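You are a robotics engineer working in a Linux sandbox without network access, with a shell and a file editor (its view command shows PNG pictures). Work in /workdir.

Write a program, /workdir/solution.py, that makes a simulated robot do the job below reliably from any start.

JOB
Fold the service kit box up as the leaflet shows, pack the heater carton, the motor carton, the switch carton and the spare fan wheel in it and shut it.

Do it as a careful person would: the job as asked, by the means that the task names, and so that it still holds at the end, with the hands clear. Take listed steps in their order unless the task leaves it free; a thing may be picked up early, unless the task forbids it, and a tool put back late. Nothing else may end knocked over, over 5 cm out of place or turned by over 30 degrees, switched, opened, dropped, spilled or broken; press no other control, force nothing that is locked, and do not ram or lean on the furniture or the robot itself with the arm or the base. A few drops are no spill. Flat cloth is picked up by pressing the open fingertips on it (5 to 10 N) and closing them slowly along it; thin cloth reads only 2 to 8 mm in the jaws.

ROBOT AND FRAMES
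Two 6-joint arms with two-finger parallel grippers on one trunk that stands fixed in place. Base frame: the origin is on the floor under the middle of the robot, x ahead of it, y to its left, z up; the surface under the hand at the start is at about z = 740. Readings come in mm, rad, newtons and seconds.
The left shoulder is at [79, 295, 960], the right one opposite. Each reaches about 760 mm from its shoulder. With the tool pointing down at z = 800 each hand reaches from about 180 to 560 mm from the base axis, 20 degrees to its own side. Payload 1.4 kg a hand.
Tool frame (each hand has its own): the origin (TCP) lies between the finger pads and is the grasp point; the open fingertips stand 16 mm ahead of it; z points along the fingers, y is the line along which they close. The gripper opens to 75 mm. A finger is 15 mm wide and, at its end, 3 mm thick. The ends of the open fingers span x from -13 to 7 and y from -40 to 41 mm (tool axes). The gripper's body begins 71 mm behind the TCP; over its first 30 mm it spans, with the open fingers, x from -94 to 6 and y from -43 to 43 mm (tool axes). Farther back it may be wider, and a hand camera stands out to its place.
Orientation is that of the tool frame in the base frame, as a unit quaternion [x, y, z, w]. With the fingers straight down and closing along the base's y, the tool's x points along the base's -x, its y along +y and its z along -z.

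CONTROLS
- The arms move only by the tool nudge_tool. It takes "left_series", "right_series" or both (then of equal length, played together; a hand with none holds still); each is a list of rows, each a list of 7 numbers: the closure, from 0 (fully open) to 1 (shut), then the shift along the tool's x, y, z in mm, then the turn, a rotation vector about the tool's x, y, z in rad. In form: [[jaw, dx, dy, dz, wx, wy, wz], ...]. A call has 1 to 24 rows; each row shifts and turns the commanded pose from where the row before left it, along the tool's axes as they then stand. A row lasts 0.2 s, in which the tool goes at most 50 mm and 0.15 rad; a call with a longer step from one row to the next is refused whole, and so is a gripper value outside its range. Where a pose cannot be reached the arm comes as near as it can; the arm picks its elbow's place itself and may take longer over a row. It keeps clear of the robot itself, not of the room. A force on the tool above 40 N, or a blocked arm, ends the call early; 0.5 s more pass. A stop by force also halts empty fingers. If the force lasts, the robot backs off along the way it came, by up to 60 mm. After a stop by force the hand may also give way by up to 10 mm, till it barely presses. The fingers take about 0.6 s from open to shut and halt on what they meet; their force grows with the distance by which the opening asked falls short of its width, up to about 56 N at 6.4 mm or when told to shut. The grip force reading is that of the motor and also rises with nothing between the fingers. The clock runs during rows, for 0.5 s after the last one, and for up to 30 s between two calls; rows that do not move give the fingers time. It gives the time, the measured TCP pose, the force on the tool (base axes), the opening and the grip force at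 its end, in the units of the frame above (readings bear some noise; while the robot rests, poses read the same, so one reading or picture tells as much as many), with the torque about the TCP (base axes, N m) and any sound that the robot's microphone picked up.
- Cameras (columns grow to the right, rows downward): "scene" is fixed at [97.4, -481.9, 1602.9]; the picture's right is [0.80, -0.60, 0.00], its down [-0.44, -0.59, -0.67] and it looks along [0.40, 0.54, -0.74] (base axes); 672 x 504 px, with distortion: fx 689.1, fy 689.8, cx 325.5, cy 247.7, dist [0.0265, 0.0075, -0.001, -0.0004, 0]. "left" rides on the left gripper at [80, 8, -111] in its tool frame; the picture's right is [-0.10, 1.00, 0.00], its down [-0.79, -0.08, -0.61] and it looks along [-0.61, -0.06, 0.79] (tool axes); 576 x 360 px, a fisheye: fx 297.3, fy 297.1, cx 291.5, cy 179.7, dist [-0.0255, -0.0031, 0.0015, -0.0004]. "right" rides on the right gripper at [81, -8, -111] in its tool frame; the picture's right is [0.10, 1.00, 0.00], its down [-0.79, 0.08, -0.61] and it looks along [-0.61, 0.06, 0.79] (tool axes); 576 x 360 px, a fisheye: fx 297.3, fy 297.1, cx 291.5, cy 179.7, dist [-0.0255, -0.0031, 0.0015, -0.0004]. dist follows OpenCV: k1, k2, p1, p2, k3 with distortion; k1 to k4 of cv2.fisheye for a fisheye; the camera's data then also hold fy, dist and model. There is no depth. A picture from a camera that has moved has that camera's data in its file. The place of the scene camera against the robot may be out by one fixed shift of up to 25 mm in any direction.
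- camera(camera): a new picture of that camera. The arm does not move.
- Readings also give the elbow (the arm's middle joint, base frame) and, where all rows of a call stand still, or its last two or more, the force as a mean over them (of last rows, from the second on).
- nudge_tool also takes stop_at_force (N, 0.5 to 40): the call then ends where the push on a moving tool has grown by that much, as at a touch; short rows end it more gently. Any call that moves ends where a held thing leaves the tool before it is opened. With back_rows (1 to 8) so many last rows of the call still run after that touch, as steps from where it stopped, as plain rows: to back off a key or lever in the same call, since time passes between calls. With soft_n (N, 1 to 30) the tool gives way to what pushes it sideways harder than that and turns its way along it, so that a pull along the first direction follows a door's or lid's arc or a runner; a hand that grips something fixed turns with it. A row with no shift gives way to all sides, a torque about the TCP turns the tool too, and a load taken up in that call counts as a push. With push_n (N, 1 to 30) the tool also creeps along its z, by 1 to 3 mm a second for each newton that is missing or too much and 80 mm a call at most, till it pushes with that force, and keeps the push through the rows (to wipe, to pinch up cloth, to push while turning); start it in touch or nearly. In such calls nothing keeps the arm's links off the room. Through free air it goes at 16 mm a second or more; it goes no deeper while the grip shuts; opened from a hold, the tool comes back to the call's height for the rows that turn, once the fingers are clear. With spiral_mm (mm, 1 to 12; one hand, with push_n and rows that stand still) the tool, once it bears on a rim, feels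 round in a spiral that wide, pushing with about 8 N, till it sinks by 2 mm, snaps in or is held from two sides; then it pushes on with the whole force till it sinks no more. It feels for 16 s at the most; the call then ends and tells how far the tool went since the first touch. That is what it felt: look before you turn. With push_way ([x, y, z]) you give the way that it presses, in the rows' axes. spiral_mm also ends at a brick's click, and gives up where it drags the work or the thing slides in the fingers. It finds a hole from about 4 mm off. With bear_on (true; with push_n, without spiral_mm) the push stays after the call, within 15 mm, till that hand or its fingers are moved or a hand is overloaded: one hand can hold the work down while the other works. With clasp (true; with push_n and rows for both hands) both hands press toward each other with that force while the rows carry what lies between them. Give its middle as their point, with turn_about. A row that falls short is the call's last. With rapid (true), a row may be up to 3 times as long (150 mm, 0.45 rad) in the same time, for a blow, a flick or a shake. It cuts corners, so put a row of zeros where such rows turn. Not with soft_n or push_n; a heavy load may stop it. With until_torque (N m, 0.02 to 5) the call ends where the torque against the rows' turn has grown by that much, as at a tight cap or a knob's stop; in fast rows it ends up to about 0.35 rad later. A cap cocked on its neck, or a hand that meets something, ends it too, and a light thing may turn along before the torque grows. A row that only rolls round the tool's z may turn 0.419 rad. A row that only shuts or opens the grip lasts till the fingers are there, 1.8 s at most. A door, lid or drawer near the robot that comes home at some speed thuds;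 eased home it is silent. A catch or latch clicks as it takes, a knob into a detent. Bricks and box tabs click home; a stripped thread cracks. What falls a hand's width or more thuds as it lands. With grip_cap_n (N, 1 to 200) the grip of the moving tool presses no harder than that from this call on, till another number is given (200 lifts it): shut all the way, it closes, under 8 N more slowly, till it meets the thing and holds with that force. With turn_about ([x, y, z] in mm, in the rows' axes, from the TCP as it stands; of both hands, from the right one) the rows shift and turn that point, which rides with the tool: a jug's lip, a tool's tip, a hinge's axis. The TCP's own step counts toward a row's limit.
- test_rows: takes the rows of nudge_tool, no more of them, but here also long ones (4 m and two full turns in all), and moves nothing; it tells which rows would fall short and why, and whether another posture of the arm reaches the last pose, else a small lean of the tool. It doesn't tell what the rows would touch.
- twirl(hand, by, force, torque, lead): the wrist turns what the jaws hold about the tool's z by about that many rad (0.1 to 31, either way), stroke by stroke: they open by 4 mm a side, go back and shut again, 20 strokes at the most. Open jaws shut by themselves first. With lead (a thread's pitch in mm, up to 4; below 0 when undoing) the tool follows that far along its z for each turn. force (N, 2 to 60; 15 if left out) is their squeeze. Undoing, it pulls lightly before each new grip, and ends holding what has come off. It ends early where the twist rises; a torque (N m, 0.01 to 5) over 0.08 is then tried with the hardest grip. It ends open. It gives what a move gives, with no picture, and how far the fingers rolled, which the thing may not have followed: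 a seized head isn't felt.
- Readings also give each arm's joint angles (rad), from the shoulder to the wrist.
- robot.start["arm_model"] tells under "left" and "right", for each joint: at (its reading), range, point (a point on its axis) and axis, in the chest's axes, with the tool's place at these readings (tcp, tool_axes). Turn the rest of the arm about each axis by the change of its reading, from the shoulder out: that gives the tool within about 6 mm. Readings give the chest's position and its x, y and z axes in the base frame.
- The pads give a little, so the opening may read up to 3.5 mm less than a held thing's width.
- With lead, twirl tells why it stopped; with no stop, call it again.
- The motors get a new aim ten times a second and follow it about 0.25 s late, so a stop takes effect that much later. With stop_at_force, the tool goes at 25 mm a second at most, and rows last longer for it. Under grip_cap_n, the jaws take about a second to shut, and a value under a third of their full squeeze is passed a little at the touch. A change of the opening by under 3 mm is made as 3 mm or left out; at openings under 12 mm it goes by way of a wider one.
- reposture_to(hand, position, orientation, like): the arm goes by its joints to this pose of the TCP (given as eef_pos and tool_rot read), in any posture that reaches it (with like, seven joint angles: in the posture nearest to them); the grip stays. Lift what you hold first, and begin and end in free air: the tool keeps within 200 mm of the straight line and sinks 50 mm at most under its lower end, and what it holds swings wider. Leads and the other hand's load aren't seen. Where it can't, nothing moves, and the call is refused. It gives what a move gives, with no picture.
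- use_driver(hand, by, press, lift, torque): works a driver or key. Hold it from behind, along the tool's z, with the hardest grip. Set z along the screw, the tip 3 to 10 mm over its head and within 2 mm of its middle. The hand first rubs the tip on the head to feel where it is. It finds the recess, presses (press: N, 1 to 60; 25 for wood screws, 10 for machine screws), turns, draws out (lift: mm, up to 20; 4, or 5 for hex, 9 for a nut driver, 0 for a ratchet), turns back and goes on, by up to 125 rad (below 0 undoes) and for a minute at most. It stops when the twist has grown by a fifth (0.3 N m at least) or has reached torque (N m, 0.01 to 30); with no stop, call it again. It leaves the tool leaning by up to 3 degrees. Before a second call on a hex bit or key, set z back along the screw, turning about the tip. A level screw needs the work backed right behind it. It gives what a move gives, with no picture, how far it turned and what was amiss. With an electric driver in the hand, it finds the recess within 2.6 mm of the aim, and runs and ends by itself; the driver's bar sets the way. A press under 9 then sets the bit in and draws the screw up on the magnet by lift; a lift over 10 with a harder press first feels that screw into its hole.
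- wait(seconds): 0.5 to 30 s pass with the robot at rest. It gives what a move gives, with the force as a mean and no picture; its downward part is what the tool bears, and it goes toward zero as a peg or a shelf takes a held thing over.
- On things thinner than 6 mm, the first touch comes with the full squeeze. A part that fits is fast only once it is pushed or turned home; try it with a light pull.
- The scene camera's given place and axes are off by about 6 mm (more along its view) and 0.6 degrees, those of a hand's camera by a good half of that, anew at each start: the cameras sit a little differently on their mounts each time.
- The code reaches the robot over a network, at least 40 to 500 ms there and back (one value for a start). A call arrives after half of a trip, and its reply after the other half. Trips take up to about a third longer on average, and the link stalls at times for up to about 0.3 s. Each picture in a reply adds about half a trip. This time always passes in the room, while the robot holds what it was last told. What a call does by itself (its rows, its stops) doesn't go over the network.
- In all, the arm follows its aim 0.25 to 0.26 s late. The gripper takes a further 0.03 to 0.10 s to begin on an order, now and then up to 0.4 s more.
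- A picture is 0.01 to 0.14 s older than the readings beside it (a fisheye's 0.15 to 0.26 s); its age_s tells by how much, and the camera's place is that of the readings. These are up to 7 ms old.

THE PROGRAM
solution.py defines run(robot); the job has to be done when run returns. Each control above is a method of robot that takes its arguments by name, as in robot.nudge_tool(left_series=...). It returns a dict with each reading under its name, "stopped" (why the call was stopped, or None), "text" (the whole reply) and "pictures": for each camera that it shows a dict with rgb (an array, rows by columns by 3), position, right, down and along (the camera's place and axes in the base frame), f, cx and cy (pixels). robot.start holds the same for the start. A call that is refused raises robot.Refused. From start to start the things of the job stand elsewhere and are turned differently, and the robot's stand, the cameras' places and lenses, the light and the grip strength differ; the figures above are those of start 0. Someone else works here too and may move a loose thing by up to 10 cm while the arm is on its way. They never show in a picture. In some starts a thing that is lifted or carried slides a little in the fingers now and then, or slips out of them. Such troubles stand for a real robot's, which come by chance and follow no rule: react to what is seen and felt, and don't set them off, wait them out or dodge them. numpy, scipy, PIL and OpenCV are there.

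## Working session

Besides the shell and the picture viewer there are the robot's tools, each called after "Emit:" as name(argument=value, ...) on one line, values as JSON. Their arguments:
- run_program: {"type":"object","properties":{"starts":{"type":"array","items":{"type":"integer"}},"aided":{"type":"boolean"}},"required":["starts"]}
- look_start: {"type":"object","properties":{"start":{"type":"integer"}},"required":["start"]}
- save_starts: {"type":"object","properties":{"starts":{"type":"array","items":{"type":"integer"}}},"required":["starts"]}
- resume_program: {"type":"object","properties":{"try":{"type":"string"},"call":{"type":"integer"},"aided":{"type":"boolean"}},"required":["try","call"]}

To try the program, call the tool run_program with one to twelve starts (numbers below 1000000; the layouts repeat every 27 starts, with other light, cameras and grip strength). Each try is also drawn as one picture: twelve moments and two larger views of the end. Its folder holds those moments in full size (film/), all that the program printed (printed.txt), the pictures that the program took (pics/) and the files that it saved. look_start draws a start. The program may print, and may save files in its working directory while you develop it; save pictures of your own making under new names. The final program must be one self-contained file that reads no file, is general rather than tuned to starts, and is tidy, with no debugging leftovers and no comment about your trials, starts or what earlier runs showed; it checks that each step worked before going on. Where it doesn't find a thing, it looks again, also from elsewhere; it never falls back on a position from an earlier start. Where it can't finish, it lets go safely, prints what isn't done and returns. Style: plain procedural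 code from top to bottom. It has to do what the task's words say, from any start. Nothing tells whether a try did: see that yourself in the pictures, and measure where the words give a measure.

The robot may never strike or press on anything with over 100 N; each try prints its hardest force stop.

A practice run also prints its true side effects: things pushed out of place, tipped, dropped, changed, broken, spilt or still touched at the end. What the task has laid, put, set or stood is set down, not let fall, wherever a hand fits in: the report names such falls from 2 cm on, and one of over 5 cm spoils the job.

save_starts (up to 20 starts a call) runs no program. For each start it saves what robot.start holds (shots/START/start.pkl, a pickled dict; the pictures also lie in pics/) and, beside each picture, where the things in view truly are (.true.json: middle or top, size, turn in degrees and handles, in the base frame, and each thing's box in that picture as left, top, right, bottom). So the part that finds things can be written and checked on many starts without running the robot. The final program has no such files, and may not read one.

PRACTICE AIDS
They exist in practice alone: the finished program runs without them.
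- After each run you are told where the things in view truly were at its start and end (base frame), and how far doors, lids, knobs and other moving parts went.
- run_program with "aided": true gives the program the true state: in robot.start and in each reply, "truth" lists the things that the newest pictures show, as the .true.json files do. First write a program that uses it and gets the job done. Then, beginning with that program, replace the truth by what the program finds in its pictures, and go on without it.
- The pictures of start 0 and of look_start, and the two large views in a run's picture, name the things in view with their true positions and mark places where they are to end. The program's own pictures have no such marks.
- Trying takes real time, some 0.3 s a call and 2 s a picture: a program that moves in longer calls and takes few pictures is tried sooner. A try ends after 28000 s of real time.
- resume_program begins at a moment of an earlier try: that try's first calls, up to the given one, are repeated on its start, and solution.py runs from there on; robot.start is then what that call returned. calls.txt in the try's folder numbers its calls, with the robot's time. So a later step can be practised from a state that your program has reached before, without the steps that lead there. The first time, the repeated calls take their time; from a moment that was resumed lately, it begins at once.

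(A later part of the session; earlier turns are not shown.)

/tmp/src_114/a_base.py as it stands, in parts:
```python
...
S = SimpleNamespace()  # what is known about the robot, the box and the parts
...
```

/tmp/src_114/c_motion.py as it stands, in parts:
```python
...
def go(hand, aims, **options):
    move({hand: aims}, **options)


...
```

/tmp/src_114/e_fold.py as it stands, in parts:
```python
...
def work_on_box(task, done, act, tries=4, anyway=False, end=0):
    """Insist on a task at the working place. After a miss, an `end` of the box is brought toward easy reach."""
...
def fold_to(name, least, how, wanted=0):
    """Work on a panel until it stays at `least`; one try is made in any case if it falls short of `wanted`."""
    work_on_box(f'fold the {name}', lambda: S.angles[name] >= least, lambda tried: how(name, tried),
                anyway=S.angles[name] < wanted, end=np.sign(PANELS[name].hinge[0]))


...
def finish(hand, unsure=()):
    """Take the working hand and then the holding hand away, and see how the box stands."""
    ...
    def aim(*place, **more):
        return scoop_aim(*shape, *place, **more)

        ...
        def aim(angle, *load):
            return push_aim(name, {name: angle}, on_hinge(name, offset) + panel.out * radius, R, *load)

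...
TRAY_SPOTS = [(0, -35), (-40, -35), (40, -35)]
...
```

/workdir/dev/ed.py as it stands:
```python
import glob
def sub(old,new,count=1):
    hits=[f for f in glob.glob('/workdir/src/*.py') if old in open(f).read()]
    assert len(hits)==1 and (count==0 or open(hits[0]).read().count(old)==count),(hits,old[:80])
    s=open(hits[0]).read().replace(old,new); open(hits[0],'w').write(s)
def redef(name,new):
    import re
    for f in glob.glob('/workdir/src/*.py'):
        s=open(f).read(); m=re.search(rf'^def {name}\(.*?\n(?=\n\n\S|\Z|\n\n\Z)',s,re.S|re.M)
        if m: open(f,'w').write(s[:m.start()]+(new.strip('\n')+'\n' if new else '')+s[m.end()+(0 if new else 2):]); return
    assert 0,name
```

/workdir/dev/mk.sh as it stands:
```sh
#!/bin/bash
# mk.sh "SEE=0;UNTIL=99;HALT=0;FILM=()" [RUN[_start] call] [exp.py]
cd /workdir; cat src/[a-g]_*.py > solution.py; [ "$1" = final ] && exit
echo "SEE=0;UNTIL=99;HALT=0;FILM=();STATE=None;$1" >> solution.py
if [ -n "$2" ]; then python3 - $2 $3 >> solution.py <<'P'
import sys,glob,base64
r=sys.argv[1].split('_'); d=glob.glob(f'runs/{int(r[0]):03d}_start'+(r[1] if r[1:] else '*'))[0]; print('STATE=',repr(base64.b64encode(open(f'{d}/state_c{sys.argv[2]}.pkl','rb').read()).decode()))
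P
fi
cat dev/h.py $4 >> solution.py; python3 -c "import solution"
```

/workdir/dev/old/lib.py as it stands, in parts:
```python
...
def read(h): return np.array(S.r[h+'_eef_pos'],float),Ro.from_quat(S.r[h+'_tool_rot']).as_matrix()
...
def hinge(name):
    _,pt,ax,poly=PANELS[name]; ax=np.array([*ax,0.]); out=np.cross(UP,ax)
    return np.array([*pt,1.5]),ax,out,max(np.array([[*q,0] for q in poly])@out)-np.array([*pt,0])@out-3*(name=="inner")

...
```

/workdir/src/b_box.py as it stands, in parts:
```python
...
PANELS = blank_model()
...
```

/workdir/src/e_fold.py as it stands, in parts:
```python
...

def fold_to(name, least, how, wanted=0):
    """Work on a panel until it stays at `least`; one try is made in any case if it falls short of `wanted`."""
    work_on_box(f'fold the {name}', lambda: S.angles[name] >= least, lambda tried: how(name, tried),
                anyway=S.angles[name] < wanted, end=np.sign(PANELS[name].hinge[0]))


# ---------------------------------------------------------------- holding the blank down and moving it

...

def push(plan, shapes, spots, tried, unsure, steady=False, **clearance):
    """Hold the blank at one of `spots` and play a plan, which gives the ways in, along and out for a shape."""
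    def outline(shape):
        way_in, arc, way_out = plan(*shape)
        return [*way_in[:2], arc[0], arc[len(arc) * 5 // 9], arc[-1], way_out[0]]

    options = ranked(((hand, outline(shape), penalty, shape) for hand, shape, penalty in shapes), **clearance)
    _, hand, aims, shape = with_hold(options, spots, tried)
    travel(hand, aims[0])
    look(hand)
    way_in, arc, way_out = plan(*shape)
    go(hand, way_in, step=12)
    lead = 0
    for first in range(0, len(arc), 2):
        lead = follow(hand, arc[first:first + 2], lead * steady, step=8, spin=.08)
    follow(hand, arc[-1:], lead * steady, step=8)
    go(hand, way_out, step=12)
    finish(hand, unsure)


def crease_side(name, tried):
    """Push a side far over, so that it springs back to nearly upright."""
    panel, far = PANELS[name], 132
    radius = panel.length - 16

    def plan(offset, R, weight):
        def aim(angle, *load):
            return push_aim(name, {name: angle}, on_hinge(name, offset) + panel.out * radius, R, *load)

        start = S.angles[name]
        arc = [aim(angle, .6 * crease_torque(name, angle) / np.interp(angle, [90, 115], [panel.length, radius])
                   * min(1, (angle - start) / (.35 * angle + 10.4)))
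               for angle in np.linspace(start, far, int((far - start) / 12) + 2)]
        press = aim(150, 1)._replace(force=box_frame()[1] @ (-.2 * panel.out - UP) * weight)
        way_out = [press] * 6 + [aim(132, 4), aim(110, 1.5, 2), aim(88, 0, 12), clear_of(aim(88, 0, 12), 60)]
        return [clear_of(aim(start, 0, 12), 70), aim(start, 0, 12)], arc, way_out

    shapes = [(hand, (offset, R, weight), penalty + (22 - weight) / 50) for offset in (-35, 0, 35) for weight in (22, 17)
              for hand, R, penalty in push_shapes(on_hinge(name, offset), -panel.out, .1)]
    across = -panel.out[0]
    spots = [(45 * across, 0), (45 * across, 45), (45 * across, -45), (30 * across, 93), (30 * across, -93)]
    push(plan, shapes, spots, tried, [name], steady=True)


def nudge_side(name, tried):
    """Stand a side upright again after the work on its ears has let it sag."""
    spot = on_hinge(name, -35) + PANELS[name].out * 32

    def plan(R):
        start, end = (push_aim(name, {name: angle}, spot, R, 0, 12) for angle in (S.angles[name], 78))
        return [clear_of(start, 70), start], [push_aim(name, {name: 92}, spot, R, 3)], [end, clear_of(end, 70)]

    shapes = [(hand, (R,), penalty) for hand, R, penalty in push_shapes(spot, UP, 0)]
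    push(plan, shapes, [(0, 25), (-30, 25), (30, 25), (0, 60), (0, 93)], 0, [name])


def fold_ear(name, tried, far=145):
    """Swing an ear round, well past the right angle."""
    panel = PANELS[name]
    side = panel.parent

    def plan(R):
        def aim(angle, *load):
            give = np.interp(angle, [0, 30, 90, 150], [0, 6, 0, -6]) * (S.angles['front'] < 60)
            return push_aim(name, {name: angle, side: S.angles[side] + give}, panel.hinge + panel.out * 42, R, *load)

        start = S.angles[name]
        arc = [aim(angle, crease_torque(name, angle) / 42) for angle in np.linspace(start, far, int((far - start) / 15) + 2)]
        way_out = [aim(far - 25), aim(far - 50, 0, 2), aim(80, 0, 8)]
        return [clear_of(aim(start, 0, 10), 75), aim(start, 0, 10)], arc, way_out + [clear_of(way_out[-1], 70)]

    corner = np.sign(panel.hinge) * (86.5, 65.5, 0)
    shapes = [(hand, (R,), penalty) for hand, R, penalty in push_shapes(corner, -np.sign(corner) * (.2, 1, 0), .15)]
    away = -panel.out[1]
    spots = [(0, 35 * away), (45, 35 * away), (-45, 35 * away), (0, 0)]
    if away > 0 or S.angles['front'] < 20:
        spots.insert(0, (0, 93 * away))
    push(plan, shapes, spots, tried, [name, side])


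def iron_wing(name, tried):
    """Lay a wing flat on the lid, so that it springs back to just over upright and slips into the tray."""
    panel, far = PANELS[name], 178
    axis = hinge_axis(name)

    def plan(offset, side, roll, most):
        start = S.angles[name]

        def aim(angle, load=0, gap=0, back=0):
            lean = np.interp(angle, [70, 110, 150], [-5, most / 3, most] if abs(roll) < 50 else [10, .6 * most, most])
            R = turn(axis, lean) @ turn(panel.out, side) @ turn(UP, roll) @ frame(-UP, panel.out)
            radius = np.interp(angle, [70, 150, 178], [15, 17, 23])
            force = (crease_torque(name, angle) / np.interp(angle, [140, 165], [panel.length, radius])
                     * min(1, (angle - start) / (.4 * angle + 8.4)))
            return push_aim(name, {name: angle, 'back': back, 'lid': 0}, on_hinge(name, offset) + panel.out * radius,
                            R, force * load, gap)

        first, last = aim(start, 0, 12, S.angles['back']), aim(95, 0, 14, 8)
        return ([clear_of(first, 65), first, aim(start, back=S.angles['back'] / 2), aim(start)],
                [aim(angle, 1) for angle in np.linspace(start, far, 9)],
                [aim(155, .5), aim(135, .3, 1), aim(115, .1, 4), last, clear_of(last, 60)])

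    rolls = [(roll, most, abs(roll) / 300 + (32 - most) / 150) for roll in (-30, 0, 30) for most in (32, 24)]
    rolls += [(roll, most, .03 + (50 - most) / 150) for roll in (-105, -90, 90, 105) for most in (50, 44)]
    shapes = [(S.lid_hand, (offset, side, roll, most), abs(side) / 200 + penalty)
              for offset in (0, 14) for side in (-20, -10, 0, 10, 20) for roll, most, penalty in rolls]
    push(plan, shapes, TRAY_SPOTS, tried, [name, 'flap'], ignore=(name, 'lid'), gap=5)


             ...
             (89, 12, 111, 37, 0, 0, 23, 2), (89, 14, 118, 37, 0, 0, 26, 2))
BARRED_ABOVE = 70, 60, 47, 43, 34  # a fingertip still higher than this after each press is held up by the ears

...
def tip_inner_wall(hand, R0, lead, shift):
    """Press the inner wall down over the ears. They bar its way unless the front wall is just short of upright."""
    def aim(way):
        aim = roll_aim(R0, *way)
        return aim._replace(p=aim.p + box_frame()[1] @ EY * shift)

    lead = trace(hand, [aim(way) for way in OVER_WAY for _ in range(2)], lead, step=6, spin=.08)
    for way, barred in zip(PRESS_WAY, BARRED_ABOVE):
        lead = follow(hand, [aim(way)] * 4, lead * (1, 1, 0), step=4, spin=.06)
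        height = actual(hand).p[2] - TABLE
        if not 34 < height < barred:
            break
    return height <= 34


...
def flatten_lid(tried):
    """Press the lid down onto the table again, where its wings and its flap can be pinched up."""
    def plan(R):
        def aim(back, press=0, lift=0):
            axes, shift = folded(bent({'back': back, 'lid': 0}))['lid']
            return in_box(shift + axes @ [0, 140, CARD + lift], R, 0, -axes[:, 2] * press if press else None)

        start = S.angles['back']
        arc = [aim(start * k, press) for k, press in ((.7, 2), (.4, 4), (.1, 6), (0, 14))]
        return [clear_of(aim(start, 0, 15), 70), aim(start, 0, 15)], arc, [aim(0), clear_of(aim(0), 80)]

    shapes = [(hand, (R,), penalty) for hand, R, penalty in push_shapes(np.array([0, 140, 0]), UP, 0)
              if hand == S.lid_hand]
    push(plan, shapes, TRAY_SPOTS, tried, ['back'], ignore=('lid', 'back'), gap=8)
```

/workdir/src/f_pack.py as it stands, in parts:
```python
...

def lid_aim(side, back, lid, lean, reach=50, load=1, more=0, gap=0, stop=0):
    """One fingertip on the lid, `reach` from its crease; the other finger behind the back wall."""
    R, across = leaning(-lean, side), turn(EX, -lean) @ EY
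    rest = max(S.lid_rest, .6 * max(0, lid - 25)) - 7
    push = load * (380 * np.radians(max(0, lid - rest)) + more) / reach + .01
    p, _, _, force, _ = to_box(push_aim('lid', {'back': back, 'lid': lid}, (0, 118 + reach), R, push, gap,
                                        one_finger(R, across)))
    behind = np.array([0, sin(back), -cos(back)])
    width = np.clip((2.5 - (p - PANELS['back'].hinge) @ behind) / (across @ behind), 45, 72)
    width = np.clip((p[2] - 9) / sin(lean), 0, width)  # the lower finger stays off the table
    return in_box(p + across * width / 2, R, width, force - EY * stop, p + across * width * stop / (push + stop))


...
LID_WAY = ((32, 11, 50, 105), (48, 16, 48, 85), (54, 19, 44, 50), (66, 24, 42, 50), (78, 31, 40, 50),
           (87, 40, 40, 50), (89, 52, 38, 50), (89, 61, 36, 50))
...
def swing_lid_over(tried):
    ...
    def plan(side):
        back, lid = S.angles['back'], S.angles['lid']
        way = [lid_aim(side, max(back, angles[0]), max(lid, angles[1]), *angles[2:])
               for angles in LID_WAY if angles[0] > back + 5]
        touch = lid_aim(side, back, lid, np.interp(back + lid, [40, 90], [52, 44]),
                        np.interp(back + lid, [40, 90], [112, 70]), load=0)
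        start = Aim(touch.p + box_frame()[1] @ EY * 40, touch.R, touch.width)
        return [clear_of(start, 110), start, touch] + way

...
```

```bash
cd /workdir; for r in 101_start0 102_start25 102_start8 109_start12 109_start14 109_start2 113_start1 113_start12 113_start16 113_start9 114_start3 114_start4 114_start6; do echo $r; grep -E "tip_inner_wall" -A1 runs/$r/log.txt | tail -6 | sed -E 's/^#[0-9]+ [a-z_:0-9<]+ [lr]:/ /; s/ g[0-9]+ \|//; s/ [NF]+[A-Z]+=[0-9-]+//g; s/F-?[0-9]+,-?[0-9]+,/F/; s/front/f/; s/top/t/; s/inner/i/' | tr '\n' '|' | cut -c1-330; echo; done
```

```text
101_start0
 58,-60,57 e-2,-2,0 F4 o42 | 57,-56,53 e-3,1,2 F6 o40 f=87 i=84| 57,-53,48 e-4,6,0 F11 o40 f=92 i=86| 56,-54,45 e-6,9,0 F17 o39 i=91| 53,-58,19 e-11,8,-21 F11 o37 f=89 t=28 i=114| 54,-68,17 e-4,-7,-6 F4 o8 t=57 i=123|

102_start25
 57,-54,52 e-1,9,1 F6 o41 i=82| 56,-54,47 e-3,9,-1 F11 o38 i=93| 56,-54,41 e-4,9,-4 F17 o38 f=91 t=12 i=102| 57,-56,35 e-5,7,-5 F21 o38 t=19 i=107| 50,-54,1 e-13,9,-34 F12 o35 t=30 i=114| 52,-65,6 e-6,-4,-17 F-2 o9 t=58 i=122|

102_start8

109_start12
 56,-54,50 e-11,9,2 F14 o38 i=84| 56,-55,45 e-13,8,0 F19 o38 t=10 i=96| 58,-49,25 e-13,14,-15 F0 o38 f=89 t=22 i=113 STOP stopped in row 7 (right hand): the held thing left the tool; the commanded pose is now the measured one| 5,51,-2 e4,6,-7 F11 o0 g43 r:53,-60,2 e-17,3,-38 F2,1,4 o38 t=31 i=123| 8,52,-5 e7,7,-10 F18 o0 g43 r:5

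109_start14
 58,-52,55 e0,0,-1 F5 o40 t=8 i=75| 58,-53,53 e0,-2,2 F7 o40 i=83| 58,-55,46 e-1,-5,-2 F13 o40 t=9 i=94| 57,-54,39 e-2,-7,-6 F16 o40 t=14 i=102| 56,-52,30 e-3,-7,-10 F17 o38 t=19 i=110| 57,-65,29 e-1,-4,6 F6 o8 t=55 i=123|

109_start2
 58,-53,57 e-2,0,-1 F4 o40 t=7 i=73| 58,-52,55 e-2,1,-1 F4 o40 i=77| 58,-53,52 e-2,-1,1 F7 o40 t=9 i=86| 57,-55,44 e-3,-4,-4 F10 o40 i=99| 56,-51,34 e-5,-3,-11 F13 o40 t=15 i=106| 56,-61,32 e-2,0,9 F10 o20 t=34 i=117|

113_start1
 57,-54,45 e-5,-2,-3 F11 o39 i=96| 57,-56,38 e-5,-6,-7 F15 o39 t=14 i=104| 61,-52,26 e-2,-6,-14 F1 o36 t=25 i=115 STOP stopped in row 8 (left hand): the held thing left the tool; the commanded pose is now the measured one| 50,-54,2 e-13,-8,-38 F11 o36 g2 r:5,46,-2 e4,1,-8 F0,1,19 o0 t=20 i=120| 50,-53,2 e-13,-8,-38 F9 o36 g2 r:5

113_start12
 57,-53,57 e-11,8,7 F6 o41 i=63| 57,-54,51 e-12,9,0 F7 o41 i=81| 56,-54,46 e-14,9,-2 F11 o38 i=94| 56,-56,41 e-15,8,-4 F18 o38 t=13 i=103| 57,-50,28 e-16,13,-12 F16 o38 t=21 i=108| 58,-62,23 e0,-1,1 F3 o8 t=56 i=123|

113_start16
 58,-52,55 e-2,6,3 F5 o40 | 57,-52,52 e-3,5,1 F6 o40 i=84| 57,-52,46 e-4,4,-2 F10 o40 i=94| 57,-54,40 e-5,2,-5 F15 o40 t=12 i=102| 56,-50,31 e-7,3,-9 F17 o37 t=18 i=108| 57,-62,30 e-1,-1,7 F5 o9 t=51 i=125|

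113_start9

114_start3
 57,-54,45 e-3,-5,-3 F11 o40 i=97| 57,-55,39 e-4,-8,-6 F16 o39 t=15 i=104| 62,-51,34 e-1,-7,-6 F1 o37 t=20 i=112 STOP stopped in row 7 (left hand): the held thing left the tool; the commanded pose is now the measured one| 48,-53,3 e-14,-10,-37 F11 o37 g1 r:5,50,-2 e6,6,-6 F-1,0,20 o0 t=24 i=118| 48,-53,3 e-14,-10,-37 F10 o36 g0 

114_start4
 57,-51,56 e-5,6,4 F5 o40 i=72| 57,-51,53 e-6,7,2 F7 o40 t=8 i=80| 56,-51,48 e-7,6,0 F11 o40 i=87| 57,-52,43 e-9,5,-2 F18 o40 i=96| 56,-50,27 e-10,6,-13 F15 o37 t=21 i=109| 57,-63,26 e-1,-2,4 F4 o8 t=56 i=124|

114_start6
 58,-56,57 e-2,-3,7 F6 o42 t=10 i=65| 57,-55,52 e-2,-3,1 F8 o39 i=82| 57,-56,47 e-3,-5,-1 F13 o39 i=93| 57,-58,41 e-4,-8,-4 F17 o39 t=14 i=102| 57,-52,27 e-6,-5,-13 F17 o37 t=21 i=110| 57,-65,26 e-1,-5,3 F6 o8 t=54 i=124|
```

```bash
cd /workdir; cat > /tmp/e.py <<'E'
exec(open('/workdir/dev/ed.py').read())
redef('fold_to','''def fold_to(name, least, how, wanted=0):
    """Work on a panel until it stays at `least`, or at a little less after each further try.
    One try is made in any case if it falls short of `wanted`."""
    limits = itertools.chain([least], itertools.count(least, -2))
    work_on_box(f'fold the {name}', lambda: S.angles[name] >= next(limits), lambda tried: how(name, tried),
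                anyway=S.angles[name] < wanted, end=np.sign(PANELS[name].hinge[0]))
''')
sub('''def push(plan, shapes, spots, tried, unsure, steady=False, **clearance):
    """Hold the blank at one of `spots` and play a plan, which gives the ways in, along and out for a shape."""''',
'''def push(plan, shapes, spots, tried, expected, steady=False, **clearance):
    """Hold the blank at one of `spots` and play a plan, which gives the ways in, along and out for a shape.
    Then see whether the hinges stand at the `expected` angles."""''')
sub('''    go(hand, way_out, step=12)
    finish(hand, unsure)
''','''    go(hand, way_out, step=12)
    S.angles.update(expected)
    finish(hand, list(expected))
''')
sub('push(plan, shapes, spots, tried, [name], steady=True)','push(plan, shapes, spots, tried, {name: 75}, steady=True)')
sub('(0, 60), (0, 93)], 0, [name])','(0, 60), (0, 93)], 0, {name: S.angles[name] + 5})')
sub('push(plan, shapes, spots, tried, [name, side])','push(plan, shapes, spots, tried, {name: 82, side: S.angles[side]})')
sub("push(plan, shapes, TRAY_SPOTS, tried, [name, 'flap'], ignore=(name, 'lid'), gap=5)","push(plan, shapes, TRAY_SPOTS, tried, {name: 92, 'flap': S.angles['flap']}, ignore=(name, 'lid'), gap=5)")
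sub("push(plan, shapes, TRAY_SPOTS, tried, ['back'], ignore=('lid', 'back'), gap=8)","push(plan, shapes, TRAY_SPOTS, tried, {'back': 10}, ignore=('lid', 'back'), gap=8)")
sub('''        if not 34 < height < barred:
            break
    return height <= 34
''','''        if not 36 < height < barred:
            break
    if height < 15:  # the fingertip has slid off the wall's edge, which would now brace against it
        go(hand, [aim((89, 20, 118, 37, 0, 0, 2, 2))] * 4, step=4)
    return height <= 36
''')
sub('BARRED_ABOVE = 70, 60, 47, 43, 34','BARRED_ABOVE = 70, 60, 47, 43, 36')
sub('''def lid_aim(side, back, lid, lean, reach=50, load=1, more=0, gap=0, stop=0):
    """One fingertip on the lid, `reach` from its crease; the other finger behind the back wall."""''',
'''def lid_aim(side, back, lid, lean, reach=50, load=1, more=0, gap=0, stop=0, wider=0):
    """One fingertip on the lid, `reach` from its crease; the other finger behind the back wall."""''')
sub("/ (across @ behind), 45, 72)","/ (across @ behind) + wider, 45, 72)")
sub('''        way = [lid_aim(side, max(back, angles[0]), max(lid, angles[1]), *angles[2:])
               for angles in LID_WAY if angles[0] > back + 5]
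''','''        way = [lid_aim(side, max(back, angles[0]), max(lid, angles[1]), *angles[2:], wider=30 * (lid > 20))
               for angles in LID_WAY if angles[0] > back + 5]  # a lid that is bent already does not lift the back wall
''')
sub('''                        np.interp(back + lid, [40, 90], [112, 70]), load=0)''','''                        np.interp(back + lid, [40, 90], [112, 70]), load=0, wider=30 * (lid > 20))''')
E
python /tmp/e.py; dev/mk.sh "SEE=2;HALT=0;UNTIL=99;FILM=('tuck_flap','swing')" 114_4 1106; grep -n "FILM" dev/h.py | cut -c1-80
```

```text
48:        if FILM and any(w in where() for w in FILM): r2 = _call('camera', cam
```

Emit:
resume_program(try="114_start4", call=1106, aided=true)

```text
start 4: the program ran to its end; ended at 2299 s after 331 calls; force stops 0; side effects: none; picture: runs/115_start4/film.png
truly, at the start (base frame, mm): service kit box middle [454.0, 202.0, 741.0], turned -157.0 degrees; heater carton middle [342.0, 440.0, 753.0], turned -126.0 degrees; service kit box inside top [455.0, 201.0, 743.0], turned -157.0 degrees; motor carton middle [687.0, 346.0, 753.0], turned 70.0 degrees; switch carton middle [424.0, -135.0, 751.0], turned -19.0 degrees; spare fan wheel middle [657.0, -297.0, 748.0], turned 80.0 degrees; yellow banded nozzle middle [320.0, -500.0, 763.0], turned -90.0 degrees; service kit box right front ear middle [315.0, 247.0, 741.0], turned to -0.0 degrees (shut 90.0, open 0.0); service kit box right side middle [352.0, 160.0, 741.0], turned to 0.0 degrees (shut 90.0, open 0.0); service kit box front wall middle [418.0, 289.0, 741.0], turned to -0.0 degrees (shut 90.0, open 0.0); service kit box wall top middle [408.0, 315.0, 741.0], turned to -0.0 degrees (shut 90.0, open 0.0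); blue banded nozzle middle [395.0, -540.0, 767.0], turned -90.0 degrees; service kit box inner wall middle [397.0, 340.0, 741.0], turned to -0.0 degrees (shut 90.0, open 0.0); red banded nozzle middle [320.0, -580.0, 767.0], turned -90.0 degrees; service kit box right back ear middle [388.0, 74.0, 741.0], turned to 0.0 degrees (shut 90.0, open 0.0); service kit box back wall middle [490.0, 116.0, 741.0], turned to -0.0 degrees (shut 90.0, open 0.0)
truly, at the end (base frame, mm): service kit box middle [408.0, 79.0, 741.0], turned 173.0 degrees; heater carton middle [420.0, 40.0, 756.0], turned 176.0 degrees; service kit box inside top [408.0, 78.0, 743.0], turned 173.0 degrees; motor carton middle [437.0, 92.0, 756.0], turned 173.0 degrees; switch carton middle [343.0, 62.0, 754.0], turned -97.0 degrees; spare fan wheel middle [385.0, 91.0, 751.0], turned 85.0 degrees; service kit box wall top middle [416.0, 145.0, 791.0], turned to 82.6 degrees (shut 90.0, open 0.0); service kit box front wall middle [417.0, 148.0, 766.0], turned to 89.5 degrees (shut 90.0, open 0.0); service kit box inner wall middle [416.0, 141.0, 767.0], turned to 96.5 degrees (shut 90.0, open 0.0); service kit box right side middle [322.0, 90.0, 766.0], turned to 88.8 degrees (shut 90.0, open 0.0); yellow banded nozzle middle [320.0, -500.0, 763.0], turned -90.0 degrees; service kit box lid flap middle [399.0, 11.0, 914.0], turned to 62.6 degrees (shut 90.0, open 0.0); service kit box right lid wing middle [319.0, 15.0, 844.0], turned to 97.2 degrees (shut 90.0, open 0.0); service kit box lid middle [396.0, -14.0, 843.0], turned to 45.1 degrees (shut 90.0, open 0.0); blue banded nozzle middle [395.0, -540.0, 767.0], turned -90.0 degrees; service kit box right back ear middle [341.0, 21.0, 767.0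], turned to 89.6 degrees (shut 90.0, open 0.0)
truly, parts that move: service kit box right front ear turns from 90 (shut) to 0 (open) degrees: -0 at the start, -0.9 to 155.6 on the way, 89.6 at the end; service kit box right side turns from 90 (shut) to 0 (open) degrees: 0 at the start, 0 to 120.7 on the way, 88.8 at the end; service kit box front wall turns from 90 (shut) to 0 (open) degrees: -0 at the start, -0.1 to 94.1 on the way, 89.5 at the end; service kit box wall top turns from 90 (shut) to 0 (open) degrees: -0 at the start, -0.3 to 88.3 on the way, 82.6 at the end; service kit box inner wall turns from 90 (shut) to 0 (open) degrees: -0 at the start, -0 to 123.5 on the way, 96.5 at the end; service kit box right back ear turns from 90 (shut) to 0 (open) degrees: 0 at the start, -0.9 to 160.7 on the way, 89.6 at the end; service kit box back wall turns from 90 (shut) to 0 (open) degrees: -0 at the start, -3.5 to 90.6 on the way, 50.7 at the end; service kit box left front ear turns from 90 (shut) to 0 (open) degrees: -0 at the start, -5.4 to 159.7 on the way, 89.6 at the end
```

```bash
cd /workdir; grep -v 'travel\|settle\|go_home:' runs/115_start4/log.txt | sed 's/tuck_flap:[0-9]*<shut_lid/tuck/; s/swing_lid_over:[0-9]*<tuck_flap/swing/; s/ o0 g4[0-9]//; s/ [NF]BE=[0-9/]*//g' | cut -c1-130 | sed -n '8,62p'
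```

```text
   OPT swing right 0.30  z0,-69,-72 x100,0,0 5
#1121 swing r:0,167,85 e0,2,1 F0,0,2 o74 g0 | 
#1123 swing r:0,82,71 e0,1,1 F1,2,1 o70 g0 | back=69 lid=50
#1125 swing r:0,68,67 e0,1,1 F1,2,0 o70 g0 | back=75 lid=54
#1127 swing r:0,61,63 e0,1,2 F1,1,1 o71 g0 | back=78 lid=58
#1129 swing r:1,54,60 e1,-2,4 F1,1,2 o71 g1 | back=82 lid=61
#1131 tuck l:1,-125,78 e1,2,-3 F2,0,-1 | 
#1133 tuck r:0,51,58 e0,1,-1 F1,1,1 o56 g0 | back=84 lid=64
   SEE#1136 look:884<tuck_flap 403,62,-94 back=77 lid=73 NW=83 err [1.4, 4.4, -0.2] back=77/84 lid=73/64 NW=83/98 BAD tip -1,-2,0
#1137 tuck l:-2,-102,74 e-2,1,3 F1,-1,1 | 
#1139 tuck l:1,-71,71 e-1,4,2 F2,0,0 r:1,53,56 e1,3,-3 F0,1,2 o56 g0 | back=88
#1141 tuck l:1,-64,70 e0,1,1 F0,-2,-1 r:2,52,57 e2,2,-2 F2,4,3 o56 g0 | back=89 lid=61 flap=73
#1143 tuck l:1,-52,67 e1,2,-3 F2,-2,-2 r:1,51,59 e1,1,0 F1,4,3 o55 g0 | lid=57 flap=94
#1145 tuck l:1,-52,68 e1,1,-3 F3,-3,-2 r:1,50,59 e1,1,1 F0,4,4 o56 g0 | 
#1147 tuck l:1,-50,60 e2,3,0 F0,-3,-1 r:1,50,55 e1,1,4 F-2,4,8 o58 g0 | lid=59 flap=101
#1149 tuck l:1,-51,47 e2,4,-2 F-1,-2,-2 r:2,48,50 e2,1,4 F0,3,10 o59 g1 | lid=65 flap=103
#1151 tuck l:0,-55,45 e2,4,-3 F1,0,-1 r:2,48,46 e2,1,3 F0,2,13 o62 g2 | lid=67
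#1153 tuck l:0,-57,47 e2,4,-3 F1,1,0 r:2,50,39 e2,3,-2 F1,2,14 o62 g3 | lid=76
#1155 tuck l:0,-113,78 e0,0,-3 F-7,-1,0 r:1,50,41 e1,3,-2 F1,2,9 o60 g2 | flap=96
#1157 press_lid:1957<tuck_flap r:1,50,44 e1,4,3 F-1,3,11 o60 g2 | 
#1159 press_lid:1958<tuck_flap r:3,48,119 e3,1,-10 F0,1,-1 o59 g0 | back=71 lid=55 flap=62
#1161 press_lid:1958<tuck_flap r:3,48,125 e3,2,-4 F0,1,-2 o59 g0 | 
   SEE#1172 review:895<press_lid 402,61,-94 back=46 lid=51 flap=55 NW=93 err [0.8, -0.6, 0.9] lid=51/45 flap=55/62 NW=93/98 BAD
=== shut the lid try 1 (call 1172, step 9)
   OPT tuck left 0.30  z0,50,-87 x100,0,0 4
   SEE#1177 look:884<tuck_flap 402,60,-95 lid=47 err [1.0, -1.4, 0.4] flap=55/62 BAD tip 0,0,1
#1178 tuck l:-2,-64,41 e-2,0,3 F-1,-1,2 o44 g0 | 
#1180 tuck l:-1,-65,40 e-1,-1,2 F0,0,0 o21 g0 | 
#1182 tuck l:-1,-65,39 e-2,-1,3 F-1,0,2 o21 g0 | 
   OPT swing right 0.30  z0,-69,-72 x100,0,0 5
#1187 swing r:-1,164,84 e-1,0,1 F-2,0,2 o72 g0 | 
#1189 swing r:0,98,71 e0,0,1 F4,4,2 o69 g0 | back=61 lid=47
#1191 swing r:1,82,69 e1,2,1 F2,2,0 o72 g0 | back=70 lid=51
#1193 swing r:1,67,64 e1,2,0 F0,1,0 o72 g0 | back=76 lid=55
#1195 swing r:1,61,62 e1,0,1 F-3,-1,0 o72 g0 | back=80 lid=59
#1197 swing r:1,56,58 e1,0,2 F1,0,2 o72 g0 | back=82 lid=62
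#1199 tuck l:2,-126,78 e2,2,-3 F4,2,-1 | 
#1201 tuck r:1,51,56 e1,1,-2 F2,2,2 o56 g0 | back=84 lid=66
   SEE#1204 look:884<tuck_flap 403,65,-95 back=79 lid=72 flap=61 NW=83 err [1.7, 3.7, 0.2] back=79/84 lid=72/66 NW=83/98 BAD tip -
#1205 tuck l:0,-103,71 e0,-1,0 F6,-1,1 | 
#1207 tuck l:1,-71,72 e2,3,1 F0,0,1 r:1,52,55 e1,2,-4 F0,2,1 o56 g0 | back=88
#1209 tuck l:1,-63,70 e2,1,0 F2,-3,-1 r:1,50,56 e1,0,-2 F-2,2,3 o56 g0 | back=90 lid=60 flap=79
#1211 tuck l:2,-50,71 e3,4,0 F0,-4,-1 r:1,48,59 e1,-2,0 F-2,3,4 o56 g0 | lid=56 flap=101
#1213 tuck l:1,-50,70 e4,4,1 F3,-4,0 r:1,48,59 e1,-2,1 F-1,3,4 o56 g0 | 
#1215 tuck l:1,-50,58 e5,5,0 F0,-3,0 r:1,48,53 e1,-1,1 F0,4,6 o59 g0 | back=89 lid=64 flap=105
#1217 tuck l:1,-51,45 e5,6,-3 F1,-2,-2 r:1,46,48 e1,-1,1 F-1,3,9 o59 g1 | lid=69
#1219 tuck l:0,-55,44 e5,6,-5 F2,-1,0 r:1,46,41 e1,-1,-3 F1,4,11 o60 g2 | lid=76 flap=107
#1221 tuck l:-1,-58,46 e4,6,-5 F0,0,0 r:1,47,39 e1,0,-2 F0,1,13 o63 g3 | flap=104
#1223 tuck l:2,-113,78 e2,0,-3 F0,-1,-3 r:1,47,41 e1,0,-2 F1,2,10 o60 g2 | flap=95
#1225 press_lid:1957<tuck_flap r:1,48,43 e1,2,2 F0,2,11 o60 g2 | 
#1227 press_lid:1958<tuck_flap r:3,47,123 e3,1,-6 F1,1,-1 o60 g0 | back=70 lid=56 flap=62
   SEE#1238 review:895<press_lid 403,65,-95 back=51 lid=46 flap=59 NW=95 err [1.2, -1.5, 0.4] BAD
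=== shut the lid try 2 (call 1238, step 9)
   OPT tuck left 0.30  z0,50,-87 x100,0,0 4
   SEE#1243 look:884<tuck_flap 402,64,-95  err [1.0, -1.8, 0.1] BAD tip 0,0,0
```

```bash
cd /workdir && wc -l src/*.py && cat dev/mk.sh && cat dev/sum.sh && ls runs | tail -5
```

```text
  185 src/a_base.py
  112 src/b_box.py
  266 src/c_motion.py
  567 src/d_vision.py
  519 src/e_fold.py
  328 src/f_pack.py
   95 src/g_run.py
 2072 total
#!/bin/bash
# mk.sh "SEE=0;UNTIL=99;HALT=0;FILM=()" [RUN[_start] call] [exp.py]
cd /workdir; cat src/[a-g]_*.py > solution.py; [ "$1" = final ] && exit
echo "SEE=0;UNTIL=99;HALT=0;FILM=();STATE=None;$1" >> solution.py
if [ -n "$2" ]; then python3 - $2 $3 >> solution.py <<'P'
import sys,glob,base64
r=sys.argv[1].split('_'); d=glob.glob(f'runs/{int(r[0]):03d}_start'+(r[1] if r[1:] else '*'))[0]; print('STATE=',repr(base64.b64encode(open(f'{d}/state_c{sys.argv[2]}.pkl','rb').read()).decode()))
P
fi
cat dev/h.py $4 >> solution.py; python3 -c "import solution"
#!/bin/bash
cd /workdir; date; n=$(ls runs | tail -1 | cut -c1-3); for r in runs/${1:-$n}_*; do echo $r; grep -E '^(#####|===|   TROUBLE|Traceback|[A-Za-z]*Error)|STOP' $r/log.txt | grep -vE 'try 0|##### step|held thing left' | cut -c1-130; done
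114_start3
114_start4
114_start6
114_start9
115_start4
```

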